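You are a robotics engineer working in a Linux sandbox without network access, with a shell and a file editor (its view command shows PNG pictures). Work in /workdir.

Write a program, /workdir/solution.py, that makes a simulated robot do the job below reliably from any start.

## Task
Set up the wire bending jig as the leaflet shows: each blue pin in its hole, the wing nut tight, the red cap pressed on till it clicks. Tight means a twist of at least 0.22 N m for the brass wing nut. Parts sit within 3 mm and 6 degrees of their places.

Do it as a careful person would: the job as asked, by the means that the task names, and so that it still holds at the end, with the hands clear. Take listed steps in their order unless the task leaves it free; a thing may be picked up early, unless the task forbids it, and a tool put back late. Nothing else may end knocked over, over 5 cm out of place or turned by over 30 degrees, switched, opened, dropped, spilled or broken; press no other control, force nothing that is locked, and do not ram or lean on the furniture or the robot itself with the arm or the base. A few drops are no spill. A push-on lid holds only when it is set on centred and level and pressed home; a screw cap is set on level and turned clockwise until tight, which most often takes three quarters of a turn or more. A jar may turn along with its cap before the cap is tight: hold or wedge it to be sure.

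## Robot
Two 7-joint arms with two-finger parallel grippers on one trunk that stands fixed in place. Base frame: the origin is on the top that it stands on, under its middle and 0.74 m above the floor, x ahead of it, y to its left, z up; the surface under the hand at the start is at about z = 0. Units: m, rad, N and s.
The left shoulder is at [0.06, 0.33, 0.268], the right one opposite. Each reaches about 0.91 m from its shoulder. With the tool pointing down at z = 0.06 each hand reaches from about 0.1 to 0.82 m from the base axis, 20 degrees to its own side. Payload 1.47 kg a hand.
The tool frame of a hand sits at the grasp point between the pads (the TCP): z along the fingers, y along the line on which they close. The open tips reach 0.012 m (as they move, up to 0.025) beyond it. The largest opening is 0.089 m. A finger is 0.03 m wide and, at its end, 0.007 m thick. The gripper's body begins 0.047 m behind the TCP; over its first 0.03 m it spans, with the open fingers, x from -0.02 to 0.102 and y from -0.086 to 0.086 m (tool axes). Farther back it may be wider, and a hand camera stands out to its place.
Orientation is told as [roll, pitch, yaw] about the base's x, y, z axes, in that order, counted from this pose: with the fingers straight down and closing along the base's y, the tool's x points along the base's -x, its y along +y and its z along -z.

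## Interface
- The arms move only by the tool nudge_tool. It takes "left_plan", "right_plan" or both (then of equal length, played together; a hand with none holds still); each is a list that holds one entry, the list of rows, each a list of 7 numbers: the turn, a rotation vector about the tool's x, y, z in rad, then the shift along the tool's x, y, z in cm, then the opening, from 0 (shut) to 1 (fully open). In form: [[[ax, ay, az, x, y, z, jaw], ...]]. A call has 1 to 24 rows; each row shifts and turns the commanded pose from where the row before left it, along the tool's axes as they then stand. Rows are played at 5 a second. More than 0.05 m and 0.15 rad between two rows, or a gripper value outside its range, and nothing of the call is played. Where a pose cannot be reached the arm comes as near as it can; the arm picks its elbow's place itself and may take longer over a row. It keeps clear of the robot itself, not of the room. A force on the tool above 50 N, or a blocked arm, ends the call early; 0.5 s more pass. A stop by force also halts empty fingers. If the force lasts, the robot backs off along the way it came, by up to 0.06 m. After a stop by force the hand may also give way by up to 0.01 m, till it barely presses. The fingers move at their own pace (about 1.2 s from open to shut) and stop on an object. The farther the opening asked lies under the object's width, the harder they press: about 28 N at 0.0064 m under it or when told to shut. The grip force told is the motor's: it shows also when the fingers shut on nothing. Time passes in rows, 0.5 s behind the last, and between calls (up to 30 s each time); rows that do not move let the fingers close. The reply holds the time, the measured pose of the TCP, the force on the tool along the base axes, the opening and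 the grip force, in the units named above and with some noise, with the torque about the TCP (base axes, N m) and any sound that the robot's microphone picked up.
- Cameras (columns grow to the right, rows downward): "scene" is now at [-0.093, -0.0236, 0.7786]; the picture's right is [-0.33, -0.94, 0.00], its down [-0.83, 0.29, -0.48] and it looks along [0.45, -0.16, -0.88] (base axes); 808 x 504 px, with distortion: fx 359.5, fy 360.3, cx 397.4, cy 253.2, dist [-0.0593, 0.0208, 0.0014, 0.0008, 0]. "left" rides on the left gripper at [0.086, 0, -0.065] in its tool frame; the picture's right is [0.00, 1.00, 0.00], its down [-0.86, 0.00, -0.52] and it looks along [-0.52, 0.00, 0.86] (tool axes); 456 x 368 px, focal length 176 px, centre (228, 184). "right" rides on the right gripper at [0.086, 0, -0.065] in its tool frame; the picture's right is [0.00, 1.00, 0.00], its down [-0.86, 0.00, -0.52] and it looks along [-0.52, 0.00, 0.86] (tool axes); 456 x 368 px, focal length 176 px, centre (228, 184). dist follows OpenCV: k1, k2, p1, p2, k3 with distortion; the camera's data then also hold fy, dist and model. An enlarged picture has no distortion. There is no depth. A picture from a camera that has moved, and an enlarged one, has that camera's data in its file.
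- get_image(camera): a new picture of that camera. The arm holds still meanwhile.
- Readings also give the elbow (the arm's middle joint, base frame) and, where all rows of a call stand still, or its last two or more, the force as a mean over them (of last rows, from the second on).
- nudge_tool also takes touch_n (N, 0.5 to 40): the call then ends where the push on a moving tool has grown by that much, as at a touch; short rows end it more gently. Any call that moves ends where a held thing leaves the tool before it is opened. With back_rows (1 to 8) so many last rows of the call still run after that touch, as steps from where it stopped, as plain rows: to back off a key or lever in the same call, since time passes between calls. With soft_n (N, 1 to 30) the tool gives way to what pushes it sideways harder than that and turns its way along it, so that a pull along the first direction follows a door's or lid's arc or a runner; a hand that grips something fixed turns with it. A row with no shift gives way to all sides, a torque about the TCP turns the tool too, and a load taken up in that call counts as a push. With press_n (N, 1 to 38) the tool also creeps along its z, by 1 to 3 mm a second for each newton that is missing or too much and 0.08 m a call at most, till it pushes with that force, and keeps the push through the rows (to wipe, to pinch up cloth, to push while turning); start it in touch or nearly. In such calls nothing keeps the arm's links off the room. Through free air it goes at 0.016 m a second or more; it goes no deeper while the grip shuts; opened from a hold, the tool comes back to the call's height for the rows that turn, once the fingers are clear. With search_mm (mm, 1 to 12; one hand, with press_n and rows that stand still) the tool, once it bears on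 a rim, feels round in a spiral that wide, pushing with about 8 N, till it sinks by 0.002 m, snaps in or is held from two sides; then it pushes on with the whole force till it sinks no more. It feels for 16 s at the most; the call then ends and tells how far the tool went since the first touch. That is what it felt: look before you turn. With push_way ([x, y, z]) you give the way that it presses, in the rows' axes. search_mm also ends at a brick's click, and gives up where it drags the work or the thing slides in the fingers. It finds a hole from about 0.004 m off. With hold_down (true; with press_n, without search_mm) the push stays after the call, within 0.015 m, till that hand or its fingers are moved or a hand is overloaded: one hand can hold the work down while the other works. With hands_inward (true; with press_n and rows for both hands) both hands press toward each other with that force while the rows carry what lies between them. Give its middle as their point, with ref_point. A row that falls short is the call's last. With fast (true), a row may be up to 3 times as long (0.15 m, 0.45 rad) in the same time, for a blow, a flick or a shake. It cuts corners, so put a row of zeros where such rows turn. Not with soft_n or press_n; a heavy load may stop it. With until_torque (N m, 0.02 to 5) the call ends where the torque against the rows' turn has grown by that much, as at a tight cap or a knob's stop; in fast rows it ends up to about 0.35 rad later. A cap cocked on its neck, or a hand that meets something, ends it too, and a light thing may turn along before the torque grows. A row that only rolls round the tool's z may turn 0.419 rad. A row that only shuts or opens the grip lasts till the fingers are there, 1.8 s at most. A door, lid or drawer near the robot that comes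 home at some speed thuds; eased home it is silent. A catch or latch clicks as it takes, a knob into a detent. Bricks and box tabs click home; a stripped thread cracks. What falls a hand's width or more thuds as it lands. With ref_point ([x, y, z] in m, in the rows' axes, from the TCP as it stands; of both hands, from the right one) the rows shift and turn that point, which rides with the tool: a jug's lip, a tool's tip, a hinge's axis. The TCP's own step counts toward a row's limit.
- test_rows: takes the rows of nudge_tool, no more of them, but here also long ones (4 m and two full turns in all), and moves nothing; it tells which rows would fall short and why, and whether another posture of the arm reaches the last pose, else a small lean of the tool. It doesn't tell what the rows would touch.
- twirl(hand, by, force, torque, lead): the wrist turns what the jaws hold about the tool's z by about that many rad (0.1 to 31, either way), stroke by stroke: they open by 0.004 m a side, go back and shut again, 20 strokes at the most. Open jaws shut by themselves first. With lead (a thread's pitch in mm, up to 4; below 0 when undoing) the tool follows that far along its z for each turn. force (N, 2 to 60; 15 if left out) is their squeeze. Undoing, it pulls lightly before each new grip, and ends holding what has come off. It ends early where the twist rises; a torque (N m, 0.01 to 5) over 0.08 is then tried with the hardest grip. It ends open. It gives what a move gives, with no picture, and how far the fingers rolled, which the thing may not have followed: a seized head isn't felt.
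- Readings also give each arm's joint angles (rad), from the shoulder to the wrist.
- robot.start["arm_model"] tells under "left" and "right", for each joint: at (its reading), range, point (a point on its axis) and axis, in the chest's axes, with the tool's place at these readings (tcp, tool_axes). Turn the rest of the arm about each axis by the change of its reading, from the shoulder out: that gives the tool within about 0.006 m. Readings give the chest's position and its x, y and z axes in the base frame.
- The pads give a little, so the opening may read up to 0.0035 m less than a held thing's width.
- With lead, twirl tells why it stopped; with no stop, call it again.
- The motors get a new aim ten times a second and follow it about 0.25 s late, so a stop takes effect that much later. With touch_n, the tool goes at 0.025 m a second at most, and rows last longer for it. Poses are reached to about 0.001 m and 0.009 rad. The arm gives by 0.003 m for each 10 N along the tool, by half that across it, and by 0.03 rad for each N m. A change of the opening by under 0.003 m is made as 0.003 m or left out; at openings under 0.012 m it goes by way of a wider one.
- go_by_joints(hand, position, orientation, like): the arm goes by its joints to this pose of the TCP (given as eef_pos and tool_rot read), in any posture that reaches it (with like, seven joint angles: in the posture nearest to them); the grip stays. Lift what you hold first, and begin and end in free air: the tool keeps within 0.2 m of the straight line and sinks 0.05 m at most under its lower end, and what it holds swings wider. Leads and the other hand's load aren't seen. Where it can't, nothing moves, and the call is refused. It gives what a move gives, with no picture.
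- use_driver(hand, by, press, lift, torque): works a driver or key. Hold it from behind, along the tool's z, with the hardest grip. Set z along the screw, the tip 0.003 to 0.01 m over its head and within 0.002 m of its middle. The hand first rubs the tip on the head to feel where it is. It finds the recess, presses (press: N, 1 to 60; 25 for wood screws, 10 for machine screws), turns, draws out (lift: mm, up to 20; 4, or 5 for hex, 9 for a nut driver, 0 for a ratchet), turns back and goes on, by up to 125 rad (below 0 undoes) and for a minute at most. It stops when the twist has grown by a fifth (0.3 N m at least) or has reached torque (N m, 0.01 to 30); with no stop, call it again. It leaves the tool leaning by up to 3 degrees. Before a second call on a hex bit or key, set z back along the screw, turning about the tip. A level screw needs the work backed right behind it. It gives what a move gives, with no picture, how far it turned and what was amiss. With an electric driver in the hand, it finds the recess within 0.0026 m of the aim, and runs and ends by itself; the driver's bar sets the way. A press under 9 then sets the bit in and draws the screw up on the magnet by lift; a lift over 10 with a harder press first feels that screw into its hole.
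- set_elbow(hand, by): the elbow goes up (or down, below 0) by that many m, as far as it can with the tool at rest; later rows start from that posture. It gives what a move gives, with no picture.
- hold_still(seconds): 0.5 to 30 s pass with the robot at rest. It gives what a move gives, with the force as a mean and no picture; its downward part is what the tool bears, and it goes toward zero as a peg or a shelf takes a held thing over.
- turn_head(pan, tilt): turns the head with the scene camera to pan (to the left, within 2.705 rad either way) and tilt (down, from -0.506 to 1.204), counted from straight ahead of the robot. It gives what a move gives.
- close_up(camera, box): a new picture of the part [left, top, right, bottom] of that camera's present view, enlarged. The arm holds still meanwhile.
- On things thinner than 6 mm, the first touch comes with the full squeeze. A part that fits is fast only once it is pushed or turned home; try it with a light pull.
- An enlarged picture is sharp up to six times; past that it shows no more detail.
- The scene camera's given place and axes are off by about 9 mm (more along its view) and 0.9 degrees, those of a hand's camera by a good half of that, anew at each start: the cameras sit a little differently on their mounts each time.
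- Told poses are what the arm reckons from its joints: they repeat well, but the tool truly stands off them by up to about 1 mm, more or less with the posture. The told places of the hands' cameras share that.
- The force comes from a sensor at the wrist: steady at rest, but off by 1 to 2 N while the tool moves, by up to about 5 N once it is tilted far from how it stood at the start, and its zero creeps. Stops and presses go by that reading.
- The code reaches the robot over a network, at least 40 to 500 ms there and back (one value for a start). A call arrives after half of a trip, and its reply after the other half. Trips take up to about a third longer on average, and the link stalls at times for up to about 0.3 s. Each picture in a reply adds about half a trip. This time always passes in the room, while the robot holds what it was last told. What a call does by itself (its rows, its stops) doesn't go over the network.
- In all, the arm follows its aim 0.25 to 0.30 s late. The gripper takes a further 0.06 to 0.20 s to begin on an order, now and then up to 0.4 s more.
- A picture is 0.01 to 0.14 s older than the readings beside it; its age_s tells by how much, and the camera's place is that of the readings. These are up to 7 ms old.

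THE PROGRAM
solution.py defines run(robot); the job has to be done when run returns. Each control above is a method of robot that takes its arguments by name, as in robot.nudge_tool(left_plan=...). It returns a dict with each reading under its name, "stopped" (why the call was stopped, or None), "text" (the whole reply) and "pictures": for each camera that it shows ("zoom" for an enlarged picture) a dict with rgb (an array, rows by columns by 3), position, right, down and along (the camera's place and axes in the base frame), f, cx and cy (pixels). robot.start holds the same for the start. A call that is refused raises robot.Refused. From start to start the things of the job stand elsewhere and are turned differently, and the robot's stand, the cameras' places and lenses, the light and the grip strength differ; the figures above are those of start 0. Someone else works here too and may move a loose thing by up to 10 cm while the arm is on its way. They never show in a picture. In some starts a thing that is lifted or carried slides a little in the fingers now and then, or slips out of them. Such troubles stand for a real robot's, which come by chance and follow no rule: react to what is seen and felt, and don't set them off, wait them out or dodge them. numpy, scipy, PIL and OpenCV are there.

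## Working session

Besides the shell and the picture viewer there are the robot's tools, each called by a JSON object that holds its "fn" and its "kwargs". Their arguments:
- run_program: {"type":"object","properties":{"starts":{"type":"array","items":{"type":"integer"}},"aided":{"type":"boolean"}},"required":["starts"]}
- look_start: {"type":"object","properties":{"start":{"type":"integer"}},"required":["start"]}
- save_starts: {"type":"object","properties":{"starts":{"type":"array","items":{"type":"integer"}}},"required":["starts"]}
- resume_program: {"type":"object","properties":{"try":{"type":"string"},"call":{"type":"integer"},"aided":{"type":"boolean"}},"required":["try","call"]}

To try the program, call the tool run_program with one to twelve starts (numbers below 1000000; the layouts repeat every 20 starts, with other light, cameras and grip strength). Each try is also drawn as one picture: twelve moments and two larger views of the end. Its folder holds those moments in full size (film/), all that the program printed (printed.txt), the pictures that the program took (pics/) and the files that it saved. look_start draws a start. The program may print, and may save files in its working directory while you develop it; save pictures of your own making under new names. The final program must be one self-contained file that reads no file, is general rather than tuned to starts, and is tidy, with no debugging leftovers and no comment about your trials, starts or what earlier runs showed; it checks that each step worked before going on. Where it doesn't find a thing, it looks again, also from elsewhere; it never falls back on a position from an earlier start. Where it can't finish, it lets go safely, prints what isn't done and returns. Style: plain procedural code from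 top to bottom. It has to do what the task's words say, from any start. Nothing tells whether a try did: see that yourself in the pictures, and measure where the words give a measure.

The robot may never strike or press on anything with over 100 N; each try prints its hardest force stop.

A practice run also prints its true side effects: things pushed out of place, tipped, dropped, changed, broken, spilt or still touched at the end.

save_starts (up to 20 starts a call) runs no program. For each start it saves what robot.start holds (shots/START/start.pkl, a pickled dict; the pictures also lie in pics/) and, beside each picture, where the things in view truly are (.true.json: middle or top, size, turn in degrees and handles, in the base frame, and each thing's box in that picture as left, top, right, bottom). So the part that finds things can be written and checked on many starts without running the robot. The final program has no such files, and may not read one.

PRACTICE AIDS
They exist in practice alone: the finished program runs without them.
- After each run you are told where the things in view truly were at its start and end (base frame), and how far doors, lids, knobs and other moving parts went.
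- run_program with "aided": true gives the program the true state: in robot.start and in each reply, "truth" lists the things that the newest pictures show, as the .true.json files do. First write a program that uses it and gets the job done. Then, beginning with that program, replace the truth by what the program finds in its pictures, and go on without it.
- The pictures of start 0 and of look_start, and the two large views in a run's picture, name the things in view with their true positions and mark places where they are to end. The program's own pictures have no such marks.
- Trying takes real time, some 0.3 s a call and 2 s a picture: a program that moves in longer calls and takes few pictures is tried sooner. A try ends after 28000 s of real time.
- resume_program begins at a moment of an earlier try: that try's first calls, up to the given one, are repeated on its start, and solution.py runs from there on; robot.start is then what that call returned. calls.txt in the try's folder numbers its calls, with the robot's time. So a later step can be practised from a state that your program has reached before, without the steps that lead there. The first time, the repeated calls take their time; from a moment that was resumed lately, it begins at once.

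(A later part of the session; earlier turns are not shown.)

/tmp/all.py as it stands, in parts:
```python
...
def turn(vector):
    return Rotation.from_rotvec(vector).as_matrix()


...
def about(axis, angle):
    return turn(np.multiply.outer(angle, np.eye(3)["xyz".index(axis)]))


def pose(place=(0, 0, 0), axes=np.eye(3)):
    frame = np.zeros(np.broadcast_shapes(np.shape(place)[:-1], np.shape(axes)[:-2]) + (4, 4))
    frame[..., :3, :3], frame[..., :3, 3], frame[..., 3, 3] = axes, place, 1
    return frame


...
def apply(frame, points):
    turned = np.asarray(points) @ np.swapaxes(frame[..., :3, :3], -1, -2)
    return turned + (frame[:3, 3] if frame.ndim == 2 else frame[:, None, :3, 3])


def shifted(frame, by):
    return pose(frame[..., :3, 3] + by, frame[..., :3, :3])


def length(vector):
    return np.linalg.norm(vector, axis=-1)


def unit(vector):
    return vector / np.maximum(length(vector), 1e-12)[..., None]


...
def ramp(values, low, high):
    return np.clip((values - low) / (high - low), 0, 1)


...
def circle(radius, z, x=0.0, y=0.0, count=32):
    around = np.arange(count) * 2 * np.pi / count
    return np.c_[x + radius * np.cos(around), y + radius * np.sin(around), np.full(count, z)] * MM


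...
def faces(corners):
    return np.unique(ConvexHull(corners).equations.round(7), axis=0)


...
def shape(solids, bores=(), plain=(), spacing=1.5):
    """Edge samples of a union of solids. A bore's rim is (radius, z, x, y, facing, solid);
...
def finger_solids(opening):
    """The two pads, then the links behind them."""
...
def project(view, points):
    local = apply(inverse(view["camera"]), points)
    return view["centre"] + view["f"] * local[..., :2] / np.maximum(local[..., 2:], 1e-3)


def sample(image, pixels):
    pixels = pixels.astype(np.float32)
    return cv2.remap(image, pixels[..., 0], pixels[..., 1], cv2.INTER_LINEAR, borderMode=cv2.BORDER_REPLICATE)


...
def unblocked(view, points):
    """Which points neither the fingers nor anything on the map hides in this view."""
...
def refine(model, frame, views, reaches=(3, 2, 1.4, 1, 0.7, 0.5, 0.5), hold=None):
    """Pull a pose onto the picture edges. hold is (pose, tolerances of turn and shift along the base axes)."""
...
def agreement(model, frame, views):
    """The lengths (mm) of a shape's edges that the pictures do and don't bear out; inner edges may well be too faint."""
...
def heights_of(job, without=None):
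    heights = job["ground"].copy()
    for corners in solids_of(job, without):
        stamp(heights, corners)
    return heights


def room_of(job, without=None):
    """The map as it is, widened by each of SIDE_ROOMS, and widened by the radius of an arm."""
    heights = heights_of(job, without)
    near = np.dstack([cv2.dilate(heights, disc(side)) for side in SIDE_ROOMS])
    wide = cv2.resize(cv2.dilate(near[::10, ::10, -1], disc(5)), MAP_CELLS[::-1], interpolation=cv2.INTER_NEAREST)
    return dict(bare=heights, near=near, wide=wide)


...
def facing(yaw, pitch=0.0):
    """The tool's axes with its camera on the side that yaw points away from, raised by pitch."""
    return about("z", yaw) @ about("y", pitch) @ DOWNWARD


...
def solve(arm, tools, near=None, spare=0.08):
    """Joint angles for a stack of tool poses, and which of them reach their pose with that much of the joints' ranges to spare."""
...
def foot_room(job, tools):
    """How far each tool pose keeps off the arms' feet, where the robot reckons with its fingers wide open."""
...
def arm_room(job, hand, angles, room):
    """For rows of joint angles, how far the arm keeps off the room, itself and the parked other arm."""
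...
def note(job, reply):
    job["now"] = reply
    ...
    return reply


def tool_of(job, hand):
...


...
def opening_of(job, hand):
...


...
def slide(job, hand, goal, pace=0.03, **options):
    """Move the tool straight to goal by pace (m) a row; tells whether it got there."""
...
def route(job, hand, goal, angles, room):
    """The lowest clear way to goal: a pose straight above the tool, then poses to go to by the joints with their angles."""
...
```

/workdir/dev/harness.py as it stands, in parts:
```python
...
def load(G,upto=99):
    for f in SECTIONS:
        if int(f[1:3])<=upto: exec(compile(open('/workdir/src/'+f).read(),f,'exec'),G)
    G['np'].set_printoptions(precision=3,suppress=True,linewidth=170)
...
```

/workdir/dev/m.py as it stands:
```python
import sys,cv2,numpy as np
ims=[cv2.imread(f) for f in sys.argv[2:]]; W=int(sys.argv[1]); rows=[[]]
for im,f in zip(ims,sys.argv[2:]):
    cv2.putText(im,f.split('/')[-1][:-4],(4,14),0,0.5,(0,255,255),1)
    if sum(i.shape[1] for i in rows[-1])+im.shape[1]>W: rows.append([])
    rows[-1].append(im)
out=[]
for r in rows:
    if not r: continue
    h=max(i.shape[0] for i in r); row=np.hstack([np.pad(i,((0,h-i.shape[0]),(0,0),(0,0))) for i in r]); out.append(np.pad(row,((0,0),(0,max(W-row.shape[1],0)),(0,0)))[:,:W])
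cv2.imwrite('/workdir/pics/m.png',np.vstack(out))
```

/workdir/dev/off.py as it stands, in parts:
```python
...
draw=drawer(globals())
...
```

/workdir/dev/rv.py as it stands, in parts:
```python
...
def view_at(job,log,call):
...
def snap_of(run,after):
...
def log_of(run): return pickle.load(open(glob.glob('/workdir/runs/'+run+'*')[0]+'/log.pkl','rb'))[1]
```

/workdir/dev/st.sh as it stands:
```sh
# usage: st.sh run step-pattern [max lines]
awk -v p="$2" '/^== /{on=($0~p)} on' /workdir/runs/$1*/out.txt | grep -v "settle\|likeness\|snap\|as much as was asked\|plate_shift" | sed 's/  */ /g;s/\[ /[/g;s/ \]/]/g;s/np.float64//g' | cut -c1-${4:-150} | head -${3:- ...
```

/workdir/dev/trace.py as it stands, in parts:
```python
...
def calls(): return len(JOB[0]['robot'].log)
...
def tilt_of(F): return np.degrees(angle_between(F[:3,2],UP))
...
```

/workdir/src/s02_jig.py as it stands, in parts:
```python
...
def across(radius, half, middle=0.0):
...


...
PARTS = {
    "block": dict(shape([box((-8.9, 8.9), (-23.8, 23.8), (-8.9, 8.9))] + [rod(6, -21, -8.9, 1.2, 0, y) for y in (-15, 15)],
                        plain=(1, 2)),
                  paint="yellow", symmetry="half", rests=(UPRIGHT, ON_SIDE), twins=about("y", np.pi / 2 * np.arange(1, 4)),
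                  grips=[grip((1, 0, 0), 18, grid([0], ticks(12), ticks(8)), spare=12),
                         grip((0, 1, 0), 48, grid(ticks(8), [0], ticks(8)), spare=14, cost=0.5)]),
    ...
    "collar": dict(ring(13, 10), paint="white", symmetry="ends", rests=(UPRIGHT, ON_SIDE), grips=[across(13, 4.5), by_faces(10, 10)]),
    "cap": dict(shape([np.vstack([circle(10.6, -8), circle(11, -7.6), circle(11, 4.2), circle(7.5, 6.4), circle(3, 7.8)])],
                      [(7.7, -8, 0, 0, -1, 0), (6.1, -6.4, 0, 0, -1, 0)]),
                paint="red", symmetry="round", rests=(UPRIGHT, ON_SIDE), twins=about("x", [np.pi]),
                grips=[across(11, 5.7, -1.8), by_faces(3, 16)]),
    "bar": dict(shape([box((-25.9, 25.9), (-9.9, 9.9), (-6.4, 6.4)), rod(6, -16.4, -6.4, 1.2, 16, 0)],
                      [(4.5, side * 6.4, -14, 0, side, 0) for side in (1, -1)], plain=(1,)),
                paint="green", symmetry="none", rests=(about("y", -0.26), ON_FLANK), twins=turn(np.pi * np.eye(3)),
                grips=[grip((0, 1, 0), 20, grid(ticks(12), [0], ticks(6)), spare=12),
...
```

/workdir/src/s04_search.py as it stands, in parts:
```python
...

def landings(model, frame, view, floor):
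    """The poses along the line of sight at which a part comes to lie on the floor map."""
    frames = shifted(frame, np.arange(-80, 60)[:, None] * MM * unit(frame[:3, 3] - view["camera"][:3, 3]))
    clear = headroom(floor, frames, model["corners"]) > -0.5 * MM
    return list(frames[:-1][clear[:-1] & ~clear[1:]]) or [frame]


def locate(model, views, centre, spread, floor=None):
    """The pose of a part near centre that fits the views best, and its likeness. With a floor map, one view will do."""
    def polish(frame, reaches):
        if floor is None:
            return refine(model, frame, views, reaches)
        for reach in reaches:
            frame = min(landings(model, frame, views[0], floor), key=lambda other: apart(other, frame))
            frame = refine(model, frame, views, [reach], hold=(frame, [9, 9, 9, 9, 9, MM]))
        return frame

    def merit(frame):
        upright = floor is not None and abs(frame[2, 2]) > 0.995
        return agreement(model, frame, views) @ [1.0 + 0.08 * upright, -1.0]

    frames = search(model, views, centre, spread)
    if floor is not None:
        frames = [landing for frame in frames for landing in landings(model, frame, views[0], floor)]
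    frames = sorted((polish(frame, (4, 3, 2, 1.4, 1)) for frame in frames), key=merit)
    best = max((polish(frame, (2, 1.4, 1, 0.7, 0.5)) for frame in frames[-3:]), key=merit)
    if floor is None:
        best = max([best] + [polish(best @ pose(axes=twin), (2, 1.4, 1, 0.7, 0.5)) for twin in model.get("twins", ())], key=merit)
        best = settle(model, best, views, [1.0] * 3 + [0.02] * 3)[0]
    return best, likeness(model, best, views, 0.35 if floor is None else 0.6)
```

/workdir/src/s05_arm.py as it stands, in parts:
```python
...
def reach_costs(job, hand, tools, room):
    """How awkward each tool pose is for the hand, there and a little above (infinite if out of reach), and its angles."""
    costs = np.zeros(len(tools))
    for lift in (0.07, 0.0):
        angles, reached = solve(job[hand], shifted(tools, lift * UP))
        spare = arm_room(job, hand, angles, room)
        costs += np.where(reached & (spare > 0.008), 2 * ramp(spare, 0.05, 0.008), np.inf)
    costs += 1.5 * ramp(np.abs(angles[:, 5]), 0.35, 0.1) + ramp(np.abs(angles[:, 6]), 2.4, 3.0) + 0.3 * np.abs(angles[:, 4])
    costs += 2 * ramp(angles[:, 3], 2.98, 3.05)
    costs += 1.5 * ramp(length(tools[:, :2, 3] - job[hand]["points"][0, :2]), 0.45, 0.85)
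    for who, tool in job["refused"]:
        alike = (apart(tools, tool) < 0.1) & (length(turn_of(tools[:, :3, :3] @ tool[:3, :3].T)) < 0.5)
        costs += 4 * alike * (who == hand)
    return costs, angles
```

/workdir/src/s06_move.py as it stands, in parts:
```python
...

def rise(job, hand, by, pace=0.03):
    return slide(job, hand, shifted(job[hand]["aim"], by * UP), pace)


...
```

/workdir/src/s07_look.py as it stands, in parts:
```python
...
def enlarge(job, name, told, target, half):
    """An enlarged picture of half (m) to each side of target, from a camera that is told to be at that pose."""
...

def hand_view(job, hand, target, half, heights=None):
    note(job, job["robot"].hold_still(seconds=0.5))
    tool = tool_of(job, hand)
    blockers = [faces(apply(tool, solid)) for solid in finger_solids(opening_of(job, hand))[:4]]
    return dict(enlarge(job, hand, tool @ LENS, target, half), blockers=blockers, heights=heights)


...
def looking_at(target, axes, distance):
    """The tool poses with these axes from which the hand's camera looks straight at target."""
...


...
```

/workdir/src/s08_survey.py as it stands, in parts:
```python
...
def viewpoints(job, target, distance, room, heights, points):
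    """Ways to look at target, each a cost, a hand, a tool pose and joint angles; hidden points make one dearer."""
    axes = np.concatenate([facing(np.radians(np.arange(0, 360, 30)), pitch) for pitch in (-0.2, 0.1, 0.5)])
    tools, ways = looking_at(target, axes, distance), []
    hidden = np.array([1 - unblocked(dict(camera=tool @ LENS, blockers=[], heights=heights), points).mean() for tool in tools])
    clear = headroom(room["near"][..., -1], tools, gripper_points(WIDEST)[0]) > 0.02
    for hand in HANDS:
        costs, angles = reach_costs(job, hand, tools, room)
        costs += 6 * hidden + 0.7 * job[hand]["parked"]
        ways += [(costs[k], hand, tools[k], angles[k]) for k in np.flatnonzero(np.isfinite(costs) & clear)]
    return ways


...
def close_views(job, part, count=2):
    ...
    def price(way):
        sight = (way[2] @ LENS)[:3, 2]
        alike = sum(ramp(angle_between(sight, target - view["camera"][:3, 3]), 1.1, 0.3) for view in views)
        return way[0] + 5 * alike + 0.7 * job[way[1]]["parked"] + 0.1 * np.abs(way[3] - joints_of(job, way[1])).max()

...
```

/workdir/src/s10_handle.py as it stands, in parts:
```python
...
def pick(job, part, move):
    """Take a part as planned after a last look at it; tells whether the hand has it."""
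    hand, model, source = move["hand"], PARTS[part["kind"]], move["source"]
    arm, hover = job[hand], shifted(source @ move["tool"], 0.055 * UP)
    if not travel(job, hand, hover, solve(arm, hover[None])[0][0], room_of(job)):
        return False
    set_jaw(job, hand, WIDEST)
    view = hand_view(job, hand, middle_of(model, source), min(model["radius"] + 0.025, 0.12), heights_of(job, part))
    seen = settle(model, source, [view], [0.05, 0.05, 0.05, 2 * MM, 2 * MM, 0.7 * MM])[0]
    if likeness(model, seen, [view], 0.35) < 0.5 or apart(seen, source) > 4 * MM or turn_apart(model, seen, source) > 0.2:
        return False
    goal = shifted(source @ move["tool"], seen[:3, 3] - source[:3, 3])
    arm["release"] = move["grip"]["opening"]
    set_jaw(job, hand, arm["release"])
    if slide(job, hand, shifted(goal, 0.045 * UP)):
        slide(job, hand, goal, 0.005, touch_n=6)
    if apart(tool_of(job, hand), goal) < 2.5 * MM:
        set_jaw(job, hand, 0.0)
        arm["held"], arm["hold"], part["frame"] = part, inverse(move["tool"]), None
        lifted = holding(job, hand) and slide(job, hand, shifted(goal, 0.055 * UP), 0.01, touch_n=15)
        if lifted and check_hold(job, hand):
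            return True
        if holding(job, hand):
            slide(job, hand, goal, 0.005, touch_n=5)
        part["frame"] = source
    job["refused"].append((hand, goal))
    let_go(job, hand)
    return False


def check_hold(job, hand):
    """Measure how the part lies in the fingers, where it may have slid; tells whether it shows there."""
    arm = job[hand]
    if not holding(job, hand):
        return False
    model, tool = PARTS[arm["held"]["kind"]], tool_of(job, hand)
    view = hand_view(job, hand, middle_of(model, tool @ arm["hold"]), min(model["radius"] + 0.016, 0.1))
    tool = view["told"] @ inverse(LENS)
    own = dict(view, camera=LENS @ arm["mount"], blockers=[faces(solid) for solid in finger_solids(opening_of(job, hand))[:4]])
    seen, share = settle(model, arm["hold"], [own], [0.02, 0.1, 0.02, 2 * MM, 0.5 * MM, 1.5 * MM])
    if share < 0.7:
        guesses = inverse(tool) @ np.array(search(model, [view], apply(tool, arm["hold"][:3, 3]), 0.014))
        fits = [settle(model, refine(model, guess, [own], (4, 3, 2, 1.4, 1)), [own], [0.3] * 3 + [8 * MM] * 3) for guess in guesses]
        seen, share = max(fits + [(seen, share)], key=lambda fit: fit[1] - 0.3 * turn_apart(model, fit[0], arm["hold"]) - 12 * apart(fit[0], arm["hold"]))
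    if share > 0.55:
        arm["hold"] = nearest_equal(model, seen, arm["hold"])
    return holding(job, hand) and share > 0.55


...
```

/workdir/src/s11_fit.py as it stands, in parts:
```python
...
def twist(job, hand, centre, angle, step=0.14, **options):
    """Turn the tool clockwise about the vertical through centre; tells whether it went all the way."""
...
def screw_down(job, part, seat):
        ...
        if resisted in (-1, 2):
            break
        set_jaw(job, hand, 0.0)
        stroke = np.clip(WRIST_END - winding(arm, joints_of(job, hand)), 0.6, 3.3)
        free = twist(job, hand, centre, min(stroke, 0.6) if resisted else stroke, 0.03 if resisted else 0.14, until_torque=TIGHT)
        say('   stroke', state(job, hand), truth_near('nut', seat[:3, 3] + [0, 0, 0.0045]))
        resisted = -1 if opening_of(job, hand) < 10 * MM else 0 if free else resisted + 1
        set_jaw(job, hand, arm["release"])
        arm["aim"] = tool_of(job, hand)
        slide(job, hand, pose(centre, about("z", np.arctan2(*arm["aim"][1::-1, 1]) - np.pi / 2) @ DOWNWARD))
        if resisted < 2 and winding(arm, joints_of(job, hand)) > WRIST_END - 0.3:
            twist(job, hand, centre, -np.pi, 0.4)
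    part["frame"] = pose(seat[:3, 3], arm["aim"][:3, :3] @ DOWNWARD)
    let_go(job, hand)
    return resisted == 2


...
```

```bash
cd /workdir; sh dev/st.sh 026_start55 bar 12 140; sh dev/st.sh 026_start57 cap 22 150; python - <<'E'
exec(open('/workdir/dev/rv.py').read())
log=log_of('026_start53'); k0=[i for i,(n,k,r) in enumerate(log) if isinstance(r,str) and n=='nudge_tool'][0]
for n,k,r in log[k0-10:k0]:
    h=[a for a in k if 'plan' in a][0].split('_')[0]; p=np.array(k[h+'_plan'][0]); print(len(p),p[0].round(2),np.round(r[h+'_eef_pos'],4),np.round(r[h+'_joint angles'],1),r['stopped'],[l[:100] for l in r['text'].split('\n') if 'short' in l])
E
```

```text
== green clamp bar t=153
#97 inspect bar at [0.156 -0.344 0.013] tilt 14 truth [0.7 -0.5 -4.9] t15 y-80.0 11s
#97 plan_move left w52 cost 8.0 lean 26,22 rest None 
#108 pick False open 66.5 grip 0 hold 21s
#109 travel left failed 
#110 travel left failed 
#110 inspect ('bar', False) 
#111 travel left failed 
#112 travel left failed 
#112 inspect ('bar', False) 
#113 travel left failed 
#114 travel left failed 
== red cap t=1239
#710 inspect cap at [0.172 -0.059 0.008] tilt 180 truth [0.7 0.4 0.1] t180 y30.0 7s
#710 plan_move right w22 cost 6.6 lean 30,60 rest 1 
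#720 check_hold True hold [-3.1 -0.4 28.7] tilt 179.5 truth [0.1 -0.2 0.3] t180 y30.0 
#720 pick True open 21.8 grip 28 hold [-3.1 -0.4 28.7] 17s
#725 check_hold True hold [-2.8 -0.6 28.4] tilt 89.3 truth [-1.1 0.8 -0.9] t90 y61.0 
#729 set_down True 22s
#736 inspect cap at [0.368 -0.16 0.025] tilt 87 truth [-1.6 0.5 -0.3] t90 y61.0 10s
#736 plan_move right w22 cost 6.0 lean 64,22 rest None 
#746 check_hold True hold [-8.4 -0.3 23.1] tilt 93.0 truth [-0.5 1.2 -1.] t90 y61.0 
#746 pick True open 21.8 grip 28 hold [-8.4 -0.3 23.1] 18s
#750 check_hold True hold [-7.6 -0.5 22.3] tilt 0.2 truth [-1.3 -1.2 -3.3] t177 y-14.0 
#755 press z 58.4 F [-0.1, 2.1, 5.4] T [0.03, 0.09, -0.05] open 21.8 j7 0.08 [] head pan, tilt: [0.002, 1.068] 56s
#759 check_hold True hold [-7.5 -0.6 22.] tilt 3.1 truth [-1.4 -1.8 -2.7] t180 y-14.0 
#764 press z 57.1 F [-1.5, 1.1, 5.9] T [0.0, 0.18, -0.06] open 21.8 j7 0.10 [] head pan, tilt: [0.002, 1.068] 52s
#768 check_hold True hold [-7.2 -0.6 21.8] tilt 3.8 truth [-2.3 -1.6 -3.1] t179 y-13.0 
#768 handiest none 
#768 line_up failed 
#768 insert failed 150s
#771 check_hold True hold [-6. -0.8 21.5] tilt 34.8 truth [-1.6 -2.7 -2.9] t155 y-16.0 
#774 check_hold True hold [-5.6 -0.9 21.2] tilt 29.3 truth [-3.2 -3.2 -2.4] t161 y-14.0 
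#778 set_down True 18s
8 [ 0.    0.   -0.39  0.    0.    0.    0.58] [0.323 0.09  0.077] [ 0.9  0.3  0.1  2.1 -0.1  0.7 -0.9] None []
3 [0. 0. 0. 0. 0. 0. 0.] [0.324 0.091 0.077] [ 0.9  0.3  0.1  2.1 -0.1  0.7 -0.9] None []
23 [0.   0.   0.14 0.   0.   0.   0.  ] [0.325 0.089 0.077] [ 1.3  0.3 -0.3  2.1  0.1  0.7  2.1] None []
3 [0.   0.   0.   0.   0.   0.   0.58] [0.325 0.089 0.076] [ 1.3  0.3 -0.3  2.1  0.1  0.7  2.1] None []
1 [ 0.   -0.01  0.   -0.13  0.04  0.04  0.58] [0.322 0.091 0.076] [ 1.3  0.3 -0.3  2.1  0.2  0.7  2.1] None []
8 [ 0.    0.   -0.39  0.    0.    0.    0.58] [0.322 0.091 0.077] [ 0.9  0.3  0.1  2.1 -0.1  0.7 -0.9] None []
3 [0. 0. 0. 0. 0. 0. 0.] [0.324 0.092 0.077] [ 0.9  0.3  0.1  2.1 -0.1  0.7 -0.9] None []
23 [0.   0.   0.14 0.   0.   0.   0.  ] [0.326 0.088 0.077] [ 1.3  0.3 -0.3  2.1  0.1  0.7  2.1] None []
3 [0.   0.   0.   0.   0.   0.   0.58] [0.326 0.088 0.077] [ 1.3  0.3 -0.3  2.1  0.1  0.7  2.1] None []
1 [ 0.   -0.    0.   -0.25  0.03  0.05  0.58] [0.321 0.093 0.075] [ 1.3  0.3 -0.3  2.1  0.1  0.7  2.1] None []
```

```bash
cd /workdir/runs/026_start57; python ../../dev/m.py 1368 d736_locate_cap.jpg d739_pick_cap.jpg d746_check_hold_cap.jpg d750_check_hold_cap.jpg d725_check_hold_cap.jpg; grep "^#736 \|^#746 \|^#750 " out.txt | grep "settle\|likeness" | cut -c1-100
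```

```text
#736  likeness locate cap 0.78 
#746   settle check_hold cap 0.73 d[ 0.3 -0.3 -0.2] a6.2 
#750     settle check_hold cap 0.78 d[ 0.8 -0.2 -0.9] a0.3 
```

View /workdir/pics/m.png

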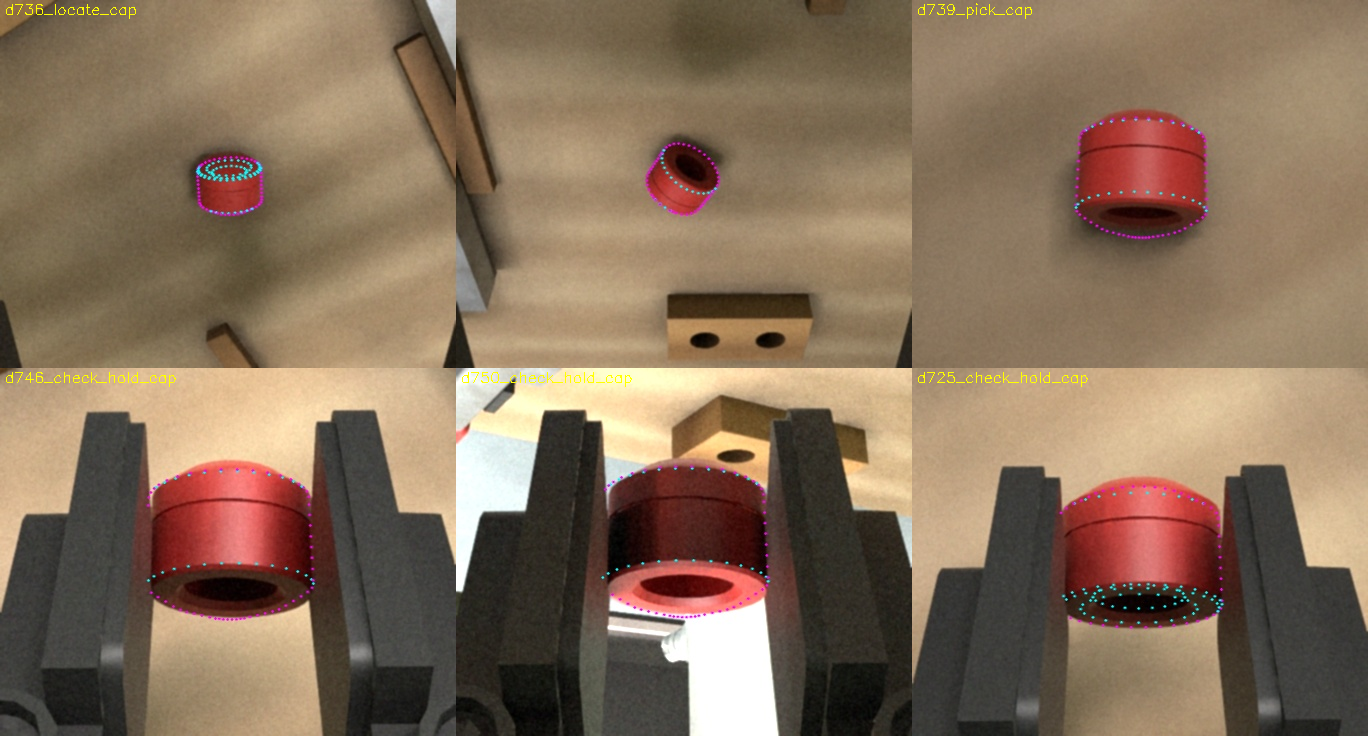

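```bash
cd /workdir; cat > dev/t28.py <<'E'
exec(open('/workdir/dev/rv.py').read())
import re
cases=[]
for d in sorted(glob.glob('/workdir/runs/02[46]_*')):
    run=os.path.basename(d); L=open(d+'/out.txt').read(); calls=[int(c) for c in re.findall(r'#(\d+) +inspect cap at',L)]
    if not calls: continue
    log=log_of(run); job=snap_of(run,0)
    for c in calls[:5]:
        idx=[i+1 for i in range(c) if log[i][0]=='close_up'][-2:]; vs=[view_at(job,log,i) for i in idx]
        t=[t for t in vs[-1]['truth'] if NAME.get(t['name'])=='cap']
        if t: cases.append((run[-2:],c,t[0],[{k:v[k] for k in v if k!='truth'} for v in vs]))
pickle.dump(cases,open('/workdir/data/caps.pkl','wb')); print(len(cases),[c[2].get('tilt',0) for c in cases])
E
python dev/t28.py
cat > dev/t29.py <<'E'
exec(open('/workdir/dev/rv.py').read())
cases=pickle.load(open('/workdir/data/caps.pkl','rb'))
use=[c for c in cases if c[2].get('tilt',0)==90][:7]+[c for c in cases if c[2].get('tilt',0)==0 and c[2]['centre'][2]<0.03][:5]
def mk(p): return dict(shape([np.vstack([circle(10.6,-8),circle(11,-7.6),circle(11,p[0]),circle(p[1],p[2]),circle(p[3],8)])],[(p[4],-8,0,0,-1,0),(p[5],-8+p[4]-p[5],0,0,-1,0)]),paint='red',symmetry='round')
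m0=mk([5.2,9,7,6,7.5,6.1]); F=[]
for r,c,t,vs in use:
    fs=[refine(m0,pose(t['centre'],about('z',y)@about('y',np.radians(t.get('tilt',0)))),vs) for y in np.radians(t['yaw']+np.arange(4)*90)]
    F.append(max(fs,key=lambda f:agreement(m0,f,vs)@[1,-1]))
def score(p):
    m=mk(p); a=sum(agreement(m,refine(m,f,c[3],(0.7,0.5)),c[3]) for f,c in zip(F,use)); return a[0]/a.sum()
p=np.array([5.2,9,7,6,7.5,6.1]); best=score(p); print('old',score([4.2,7.5,6.4,3,7.7,6.1]),best)
for step in (0.6,0.6,0.3,0.3):
    for i in range(6):
        for s in (1,-1):
            q=p.copy(); q[i]+=s*step*(1.5 if i in(1,3) else 1); v=score(q)
            if v>best: best,p=v,q
print(p,best)
m=mk(p); cv2.imwrite('pics/a.png',np.vstack([np.hstack([cv2.resize(im[int(u[1])*3-110:int(u[1])*3+110,int(u[0])*3-110:int(u[0])*3+110],(220,220)) for f,c in list(zip(F,use))[1:12:4] for v in c[3] for u in [project(v,f[:3,3])] for im in [draw(m,refine(m,f,c[3],(0.7,0.5)) if k else None,v,3)]]) for k in (0,1)])[...,::-1])
E
python dev/t29.py
```

```text
51 [0, 0, 0, 0, 0, 0, 0, 0, 0, 180, 90, 90, 90, 90, 0, 0, 0, 0, 0, 0, 0, 0, 0, 0, 0, 0, 0, 0, 0, 0, 0, 0, 0, 0, 0, 0, 180, 90, 180, 180, 90, 0, 0, 0, 0, 0, 0, 180, 90, 0, 0]
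old 0.7779578425373693 0.840105283388536
[4.9  8.1  7.   6.45 6.9  6.1 ] 0.892047104660706
```

View /workdir/pics/a.png

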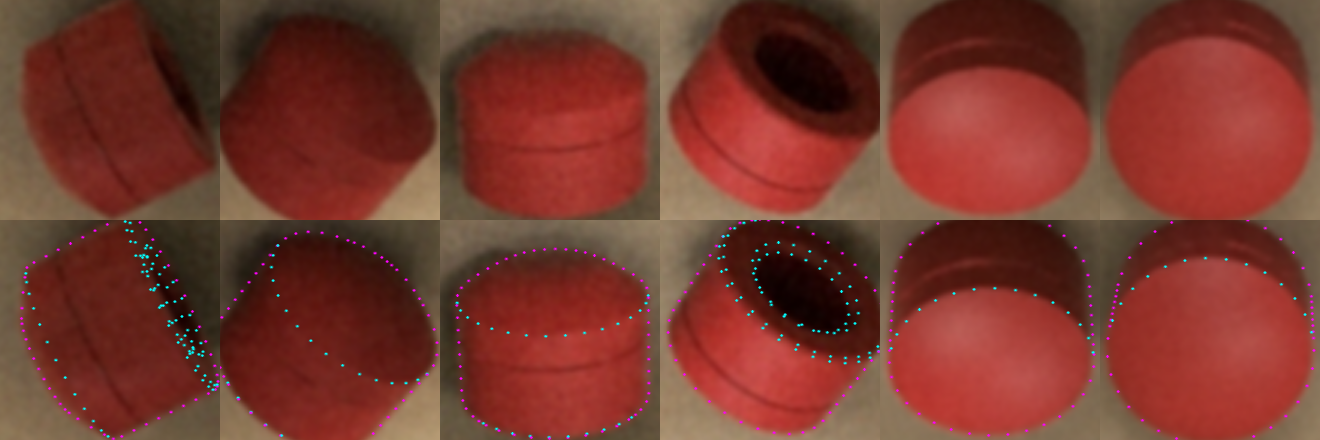

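```bash
cd /workdir; python - <<'E'
def sub(f,a,b):
    p='/workdir/src/'+f; s=open(p).read(); assert s.count(a)==1,(f,a,s.count(a)); open(p,'w').write(s.replace(a,b))
sub('s02_jig.py','circle(11, 4.2), circle(7.5, 6.4), circle(3, 7.8)','circle(11, 4.8), circle(8.1, 6.8), circle(4.5, 8)')
sub('s02_jig.py','[(7.7, -8, 0, 0, -1, 0), (6.1, -6.4, 0, 0, -1, 0)]','[(6.9, -8, 0, 0, -1, 0), (6.1, -7.2, 0, 0, -1, 0)]')
sub('s02_jig.py','twins=about("x", [np.pi]),','twins=pose(-2 * MM * UP, about("x", [np.pi])),')
sub('s02_jig.py','twins=about("y", np.pi / 2 * np.arange(1, 4)),','twins=pose(axes=about("y", np.pi / 2 * np.arange(1, 4))),')
sub('s02_jig.py','twins=turn(np.pi * np.eye(3)),','twins=pose(axes=turn(np.pi * np.eye(3))),')
sub('s02_jig.py','across(11, 5.7, -1.8)','across(11, 6, -1.5)')
sub('s04_search.py','polish(best @ pose(axes=twin), (2, 1.4, 1, 0.7, 0.5))','polish(best @ twin, (3, 2, 1.4, 1, 0.7, 0.5))')
sub('s04_search.py','''def landings(model''','''def cap_ends(frame, views):
    """Above 0 if the views show a cap's dark bore at its lower end or none at its upper end, below 0 if the other way round."""
    total = 0.0
    for view in views:
        facing_up = unit(view["camera"][:3, 3] - frame[:3, 3]) @ frame[:3, 2]
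        rings = apply(frame, np.array([circle(radius, 7 if facing_up > 0 else -8) for radius in (3, 9)]))
        middle, rim = np.median(sample(view["tones"][..., 0], project(view, rings)), axis=1)
        total -= facing_up * np.clip(rim - middle - 0.15, -0.15, 0.15) / 0.15
    return total


def landings(model''')
sub('s04_search.py','''        return agreement(model, frame, views) @ [1.0 + 0.08 * upright, -1.0]''','''        ends = 50 * cap_ends(frame, views) if model is PARTS["cap"] and floor is None else 0
        return agreement(model, frame, views) @ [1.0 + 0.08 * upright, -1.0] + ends''')
E
cat > dev/t30.py <<'E'
exec(open('/workdir/dev/rv.py').read())
cases=pickle.load(open('/workdir/data/caps.pkl','rb')); m=PARTS['cap']
for r,c,t,vs in [c for k,c in enumerate(cases) if c[2].get('tilt',0) or k%3==0]:
    F,fit=locate(m,vs,np.array(t['centre'])+[0.002,0.001,0],0.016); G=refine(m,F@m['twins'][0],vs)
    print(r,c,'t%s'%t.get('tilt',0),'got %.0f %.2f'%(tilt_of(F),fit),'err %.1f'%(length(F[:3,3]-t['centre'])/MM),'edge %.0f'%((agreement(m,F,vs)-agreement(m,G,vs))@[1,-1]),'dark %.2f %.2f'%(cap_ends(F,vs),cap_ends(G,vs)))
E
python dev/t30.py
```

```text
40 877 t0 got 0 0.91 err 0.4 edge 15 dark 0.41 -1.40
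41 911 t0 got 0 0.97 err 0.4 edge 16 dark 1.65 -1.66
44 643 t0 got 0 0.88 err 0.3 edge 19 dark 1.46 -1.48
45 650 t180 got 180 0.88 err 1.1 edge 71 dark 1.65 -1.64
45 680 t90 got 90 0.88 err 0.6 edge 42 dark 0.43 -0.97
45 686 t90 got 90 0.83 err 0.6 edge 53 dark 0.03 -0.36
45 710 t90 got 90 0.85 err 0.8 edge 55 dark 0.03 0.15
45 716 t90 got 90 0.90 err 0.9 edge 34 dark 0.32 -0.72
46 899 t0 got 0 0.94 err 0.5 edge 19 dark 1.64 -1.65
47 940 t0 got 0 0.97 err 0.8 edge 19 dark 1.66 -1.67
49 850 t0 got 0 0.93 err 0.2 edge 21 dark 1.64 -1.65
50 645 t0 got 0 0.95 err 0.2 edge 24 dark 1.62 -1.63
52 680 t0 got 0 0.97 err 0.6 edge 14 dark 1.63 -1.64
54 879 t0 got 0 0.94 err 0.3 edge 13 dark 1.64 -1.65
56 670 t0 got 0 0.94 err 0.4 edge 25 dark 1.66 -1.67
57 710 t180 got 180 0.91 err 0.8 edge 92 dark 1.49 -1.48
57 736 t90 got 90 0.90 err 0.5 edge 48 dark 0.64 -1.00
57 785 t180 got 180 0.87 err 0.2 edge 75 dark 1.51 -1.49
57 791 t180 got 179 0.88 err 0.3 edge 85 dark 1.65 -1.64
57 815 t90 got 89 0.88 err 0.1 edge 44 dark 0.68 -0.95
59 340 t0 got 0 0.91 err 0.8 edge 18 dark 1.55 -1.64
61 698 t0 got 0 0.79 err 0.4 edge 13 dark 1.64 -1.66
65 596 t180 got 179 0.93 err 0.7 edge 80 dark 1.12 -1.10
65 625 t90 got 89 0.85 err 1.0 edge 66 dark 0.17 -0.29
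```

```bash
cd /workdir; python - <<'E'
def sub(f,a,b):
    p='/workdir/src/'+f; s=open(p).read(); assert s.count(a)==1,(f,a,s.count(a)); open(p,'w').write(s.replace(a,b))
sub('s08_survey.py','''    """Ways to look at target, each a cost, a hand, a tool pose and joint angles; hidden points make one dearer."""
    axes = np.concatenate([facing(np.radians(np.arange(0, 360, 30)), pitch) for pitch in (-0.2, 0.1, 0.5)])
    tools, ways = looking_at(target, axes, distance), []
    hidden = np.array([1 - unblocked(dict(camera=tool @ LENS, blockers=[], heights=heights), points).mean() for tool in tools])
''','''    """Ways to look at target, each a cost, a hand, a tool pose and joint angles; hidden points make one dearer.
    Beside an arm's foot the camera may have to keep its distance and aim past the target."""
    axes = np.concatenate([facing(np.radians(np.arange(0, 360, 30)), pitch) for pitch in (-0.2, 0.1, 0.5)])
    outward = min(((target - job[hand]["points"][0]) * [1, 1, 0] for hand in HANDS), key=length)
    asides = np.repeat([0.0, 0.05, 0.1] if length(outward) < 0.2 else [0.0], len(axes))
    tools, ways = shifted(np.resize(looking_at(target, axes, distance), (len(asides), 4, 4)), asides[:, None] * unit(outward)), []
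    hidden = np.array([1 - unblocked(dict(camera=tool @ LENS, blockers=finger_blockers(tool, WIDEST), heights=heights), points).mean()
                       for tool in tools])
''')
sub('s08_survey.py','costs += 6 * hidden + 0.7','costs += 6 * hidden + 12 * asides + 0.7')
sub('s08_survey.py','sight = (way[2] @ LENS)[:3, 2]','sight = target - (way[2] @ LENS)[:3, 3]')
sub('s07_look.py','''def hand_view(job, hand, target, half, heights=None):
    note(job, job["robot"].hold_still(seconds=0.5))
    tool = tool_of(job, hand)
    blockers = [faces(apply(tool, solid)) for solid in finger_solids(opening_of(job, hand))[:4]]
    return dict(enlarge(job, hand, tool @ LENS, target, half), blockers=blockers, heights=heights)''','''def finger_blockers(tool, opening):
    return [faces(apply(tool, solid)) for solid in finger_solids(opening)[:4]]


def hand_view(job, hand, target, half, heights=None):
    note(job, job["robot"].hold_still(seconds=0.5))
    tool = tool_of(job, hand)
    return dict(enlarge(job, hand, tool @ LENS, target, half), blockers=finger_blockers(tool, opening_of(job, hand)), heights=heights)''')
sub('s10_handle.py','blockers=[faces(solid) for solid in finger_solids(opening_of(job, hand))[:4]])','blockers=finger_blockers(np.eye(4), opening_of(job, hand)))')
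sub('s11_fit.py','''        arm["aim"] = tool_of(job, hand)
        slide(job, hand, pose(centre''','''        slide(job, hand, pose(centre''')
sub('s11_fit.py','twist(job, hand, centre, -np.pi, 0.4)','twist(job, hand, centre, -np.pi)')
E
cat > dev/t31.py <<'E'
exec(open('/workdir/dev/rv.py').read())
log=log_of('026_start55'); job=snap_of('026_start55',85)
for i in range(100,110):
    n,k,r=log[i]
    if isinstance(r,dict) and 'left_eef_pos' in r: print(i+1,n,{a:b for a,b in k.items() if a=='touch_n'},np.round(r['left_eef_pos'],3),np.round(r['left_joint angles'],1),'%.3f'%r['left_opening'],(r['stopped'] or '')[:80])
job['now']=log[109][2]; job['left'].update(aim=tool_of(job,'left'),parked=False); job['right']['parked']=True
for run,after,kind in(('026_start55',85,'bar'),('026_start61',150,'nut')):
    if kind=='nut': job=snap_of(run,after); job['now']=log_of(run)[57][2] if 'left_eef_pos' in log_of(run)[57][2] else log_of(run)[56][2]
    p=[p for p in job['parts'] if p['kind']==kind][0]; room=room_of(job); print(kind,p['frame'][:3,3])
    ways=sorted(viewpoints(job,p['frame'][:3,3],0.19,room,heights_of(job,p),apply(p['frame'],PARTS[kind]['skin'])+0.005*UP),key=lambda w:w[0]); print(len(ways))
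    for c,h,T,a in ways[:6]:
        job[h]['aim']=tool_of(job,h); print(' %.1f'%c,h,T[:3,3].round(2),a.round(1),route(job,h,T,a,room)[0] is not None)
E
python dev/t31.py | sed 's/  */ /g'
```

```text
101 nudge_tool {} [ 0.165 -0.337 0.091] [1.3 0.7 0. 1.5 0.6 0.8 1.1] 0.066 
102 nudge_tool {} [ 0.165 -0.338 0.08 ] [1.3 0.7 0. 1.5 0.6 0.8 1. ] 0.066 
103 nudge_tool {'touch_n': 6} [ 0.164 -0.338 0.035] [1.3 0.8 0.1 1.5 0.6 0.7 1. ] 0.066 
104 nudge_tool {} [ 0.164 -0.337 0.035] [1.3 0.8 0.1 1.5 0.6 0.7 1. ] 0.052 
105 nudge_tool {'touch_n': 15} [ 0.165 -0.337 0.043] [1.3 0.8 0.1 1.5 0.6 0.7 1. ] 0.052 
106 nudge_tool {'touch_n': 5} [ 0.164 -0.338 0.035] [1.3 0.8 0.1 1.5 0.6 0.7 1. ] 0.052 
107 nudge_tool {} [ 0.164 -0.337 0.035] [1.3 0.8 0.1 1.5 0.6 0.7 1. ] 0.067 
108 nudge_tool {} [ 0.165 -0.337 0.048] [1.3 0.8 0.1 1.5 0.6 0.7 1. ] 0.067 
109 nudge_tool {} [ 0.165 -0.337 0.047] [1.3 0.8 0.1 1.5 0.6 0.7 1. ] 0.067 
110 nudge_tool {} [ 0.165 -0.337 0.047] [1.3 0.8 0.1 1.5 0.6 0.7 1. ] 0.067 
bar [ 0.158 -0.345 0.012]
46
 1.6 left [ 0.23 -0.34 0.11] [1.2 0.9 0. 1.1 0.2 1.1 1.7] True
 1.7 left [ 0.24 -0.33 0.1 ] [ 1.1 0.9 0. 1.2 0.5 1.1 -1.7] True
 1.9 right [ 0.24 -0.35 0.11] [-0.1 -0.7 0. 3. -0. 1.1 -0.1] True
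 1.9 right [ 0.29 -0.36 0.11] [-0.1 -0.5 0. 2.9 -0. 1. -0.1] True
 1.9 right [ 0.28 -0.38 0.11] [-0.2 -0.5 -0. 2.9 0.1 1. 0.2] True
 1.9 right [ 0.28 -0.34 0.11] [ 0. -0.5 0. 2.9 -0.1 1. -0.4] True
nut [ 0.152 -0.365 0.011]
35
 1.2 right [ 0.27 -0.42 0.1 ] [-0.4 -0.5 -0. 2.9 0. 1. 0.1] True
 1.2 right [ 0.28 -0.4 0.1 ] [-0.3 -0.5 0. 2.9 -0.1 1. -0.2] True
 1.2 right [ 0.26 -0.43 0.1 ] [-0.5 -0.5 -0. 2.9 0.1 1. 0.4] True
 1.2 right [ 0.27 -0.38 0.1 ] [-0.2 -0.6 0. 2.9 -0.1 1. -0.6] True
 1.3 right [ 0.23 -0.4 0.1 ] [-0.4 -0.7 -0. 3. 0. 1.1 0.1] True
 1.3 right [ 0.25 -0.43 0.1 ] [-0.6 -0.7 -0. 3. 0.2 1. 0.8] True
```

```bash
cd /workdir; python - <<'E'
exec(open('/workdir/dev/rv.py').read())
log=log_of('026_start55'); job=snap_of('026_start55',85); room=room_of(job)
for i in (104,107,108):
    n,k,r=log[i]; print(i+1,np.array(k['left_plan'][0])[[0]].round(2),len(k['left_plan'][0]),r['stopped'],r['text'].split('\nt:')[0][:420])
r=log[102][2]; a=np.array(r['left_joint angles']); job['now']=r; T=tool_of(job,'left'); Ts=shifted(T,np.arange(0,0.08,0.01)[:,None]*UP); A,ok=solve(job['left'],Ts,a); print(arm_room(job,'left',A,room),foot_room(job,Ts)); print(T[:3,:3].round(2), r['right_joint angles'])
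import collections
C=collections.Counter()
for d in sorted(glob.glob('/workdir/runs/026_*')):
    for n,k,r in log_of(os.path.basename(d)):
        if isinstance(r,dict) and 'short' in r['text'].split('\nt:')[0]: C[(d[-2:],r['text'].split('\nt:')[0].split('(')[1][7:50] if '(' in r['text'].split('\nt:')[0] else r['text'][:60])]+=1
print(C)
E
```

```text
105 [[ 0.    0.    0.   -0.34  0.23 -0.82  0.  ]] 6 None t: 177.7
left_eef_pos: [0.1647, -0.3374, 0.0432]
left_tool_rot: [0.269, -0.375, -3.077]
left_contact_force: [0.2, 0.6, -1.5]
left_wrist_torque: [-0.11, 0.04, 0.01]
left_opening: 0.0522
left_gripper_force: 26.5
left_joint angles: [1.278, 0.806, 0.056, 1.492, 0.578, 0.721, 1.011]
left_elbow: [0.1291, 0.092, 0.433]
left hand out of reach, approached as far as the arm can: row 2 (row 2: the arm would meet the robot's bod
108 [[ 0.    0.    0.   -0.37  0.25 -0.9   0.74]] 5 None t: 181.8
left_eef_pos: [0.1651, -0.3371, 0.0476]
left_tool_rot: [0.269, -0.375, -3.077]
left_contact_force: [0.2, 0.5, -0.3]
left_wrist_torque: [-0.1, 0.04, 0.01]
left_opening: 0.0665
left_gripper_force: 0.0
left_joint angles: [1.276, 0.798, 0.058, 1.494, 0.574, 0.726, 1.016]
left_elbow: [0.1289, 0.0931, 0.4349]
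left hand out of reach, approached as far as the arm can: row 2 (row 2: the arm would meet the robot's bod
109 [[ 0.    0.    0.   -1.    0.68 -2.46  0.74]] 1 None t: 182.9
left_eef_pos: [0.1649, -0.3371, 0.0473]
left_tool_rot: [0.269, -0.375, -3.077]
left_contact_force: [0.1, 0.6, -0.1]
left_wrist_torque: [-0.09, 0.02, 0.02]
left_opening: 0.0665
left_gripper_force: 0.0
left_joint angles: [1.276, 0.798, 0.058, 1.494, 0.574, 0.726, 1.016]
left_elbow: [0.1289, 0.0931, 0.4349]
left hand out of reach, approached as far as the arm can: row 1 (row 1: the arm would meet the robot's bo
[0.009 0.009 0.009 0.009 0.009 0.009 0.01  0.012] [0.009 0.009 0.009 0.009 0.009 0.009 0.01  0.012]
[[ 0.93  0.16 -0.34]
 [ 0.06 -0.96 -0.29]
 [-0.37  0.25 -0.9 ]] [1.0, -0.26, -2.686, 1.752, -0.035, 1.201, 0.026]
Counter({('55', "the arm would meet the robot's body; short "): 42, ('54', "the arm would meet the robot's body; short "): 7})
```

```bash
cd /workdir; python - <<'E'
def sub(f,a,b):
    p='/workdir/src/'+f; s=open(p).read(); assert s.count(a)==1,(f,a,s.count(a)); open(p,'w').write(s.replace(a,b))
sub('s06_move.py','''def rise(job, hand, by, pace=0.03):
    return slide(job, hand, shifted(job[hand]["aim"], by * UP), pace)
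''','''def from_foot(job, place):
    """The level way to a place from the nearer of the arms' feet."""
    return min(((place - job[hand]["points"][0]) * [1, 1, 0] for hand in HANDS), key=length)


def rise(job, hand, by, pace=0.03, **options):
    """Lift the tool, edging outward where the robot holds it off an arm's foot; tells whether it got that high."""
    goal = shifted(job[hand]["aim"], by * UP)
    outward = 4 * MM * unit(from_foot(job, goal[:3, 3]))
    for _ in range(4):
        if slide(job, hand, goal, pace, **options):
            return True
        if job["now"]["stopped"] or not slide(job, hand, shifted(job[hand]["aim"], outward), touch_n=8):
            return False
        goal = shifted(goal, outward)
    return False
''')
sub('s08_survey.py','''min(((target - job[hand]["points"][0]) * [1, 1, 0] for hand in HANDS), key=length)''','from_foot(job, target)')
sub('s10_handle.py','slide(job, hand, shifted(goal, 0.055 * UP), 0.01, touch_n=15)','rise(job, hand, 0.055, 0.01, touch_n=15)')
sub('s05_arm.py','2 * ramp(spare, 0.05, 0.008), np.inf)','2 * ramp(spare, 0.05, 0.008) + 2 * ramp(spare, 0.013, 0.008), np.inf)')
E
sh dev/st.sh 026_start54 far 30 130; sh dev/st.sh 026_start59 nut 60 130 | grep -v "stroke\|check_hold True\|pick True" | head -30
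```

```text
== far black former t=1050
#527 inspect black former at [0.224 0.214 0.022] tilt 0 truth [0.4 -0.5 0.] t0 y-170.0 8s
#527 plan_move right w30 cost 1.6 lean 0,0 rest None 
#534 travel right failed 14s
#534 pick False open 89.0 grip 0 hold 14s
#540 inspect ('black former', np.False_) 9s
#548 survey [] 13s
#550 travel right failed 
#564 inspect black former at [0.151 0.378 0.015] tilt 34 truth [0.6 0.4 0.3] t34 y-75.0 24s
#564 plan_move left w30 cost 9.9 lean 35,39 rest 0 
#571 pick False open 40.3 grip 0 hold 11s
#586 inspect black former at [0.152 0.378 0.015] tilt 34 truth [0.4 0.4 0.3] t34 y-75.0 23s
#586 plan_move left w30 cost 11.0 lean 50,54 rest 0 
#598 pick False open 40.3 grip 0 hold 29s
#612 inspect black former at [0.151 0.377 0.015] tilt 33 truth [0.8 0.5 0.4] t34 y-75.0 21s
#612 plan_move left w32 cost 12.0 lean 30,30 rest 2 
#629 pick False open 41.6 grip 0 hold 36s
#630 travel left failed 
#631 travel left failed 
#644 inspect black former at [0.151 0.378 0.015] tilt 34 truth [-0.2 0.2 -0.7] t34 y-77.0 72s
#644 plan_move left w28 cost 15.6 lean 30,30 rest 2 
#660 pick False open 38.1 grip 0 hold 29s
#668 survey ['black former'] 31s
#683 inspect black former at [0.224 0.213 0.022] tilt 0 truth [-0.1 -0.1 0.] t0 y-170.0 26s
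#683 plan_move right w30 cost 1.6 lean 0,0 rest None 
#693 check_hold True hold [0.2 0.1 20.4] tilt 0.2 truth [-0.3 0.2 0.3] t0 y-170.0 
#693 pick True open 30.1 grip 21 hold [0.2 0.1 20.4] 22s
#698 check_hold True hold [0.2 0.1 20.4] tilt 0.3 truth [-0.2 1.2 -0.1] t0 y153.0 
#702 insert over -0.2 24s
#707 fit True 33s
== wing nut t=292
#198 inspect nut at [0.199 -0.276 0.01] tilt 125 truth [1.4 1.6 -2.] t125 y-47.0 10s
#198 plan_move right w24 cost 2.9 lean 30,30 rest 2 
#208 set_down False 
#208 handiest none 
#208 line_up failed 
#208 handiest none 
#208 line_up failed 
#215 set_down True 16s
#222 inspect nut at [0.366 -0.214 0.024] tilt 124 truth [1.8 0.1 -2.] t125 y-17.0 8s
#222 plan_move right w40 cost 3.8 lean 4,30 rest 1 
#241 set_down True 23s
#248 inspect nut at [0.328 -0.05 0.055] tilt 90 truth [0.7 -0.3 -0.2] t90 y-90.0 9s
#248 plan_move left w40 cost 4.2 lean 37,52 rest 0 
#275 set_down True 26s
#282 inspect nut at [0.365 -0.22 0.02] tilt 0 truth [0.3 0. 0.6] t0 y30.0 11s
#282 plan_move right w17 cost 3.0 lean 0,0 rest None 
 stop #293 nudge_tool in row 4 (right hand): the held thing left the tool
#295 pick False open 26.8 grip 0 hold 26s
#303 survey [] 10s
#311 inspect nut at [0.364 -0.22 0.02] tilt 0 truth [0.5 -0.2 0.6] t0 y29.0 12s
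#311 plan_move left w17 cost 3.5 lean 0,0 rest None 
#324 pick False open 26.8 grip 0 hold 21s
#333 survey [] 11s
#340 inspect cap at [0.337 -0.152 0.022] tilt 0 truth [0.4 -0.1 0.2] t0 y1.0 12s
#340 plan_move right w22 cost 1.2 lean 0,0 rest 0 
#360 set_down True 24s
#367 inspect nut at [0.377 -0.149 0.02] tilt 0 truth [-0. -0.1 0.6] t0 y33.0 9s
#367 plan_move left w17 cost 3.3 lean 0,0 rest None 
#370 travel left failed 6s
```

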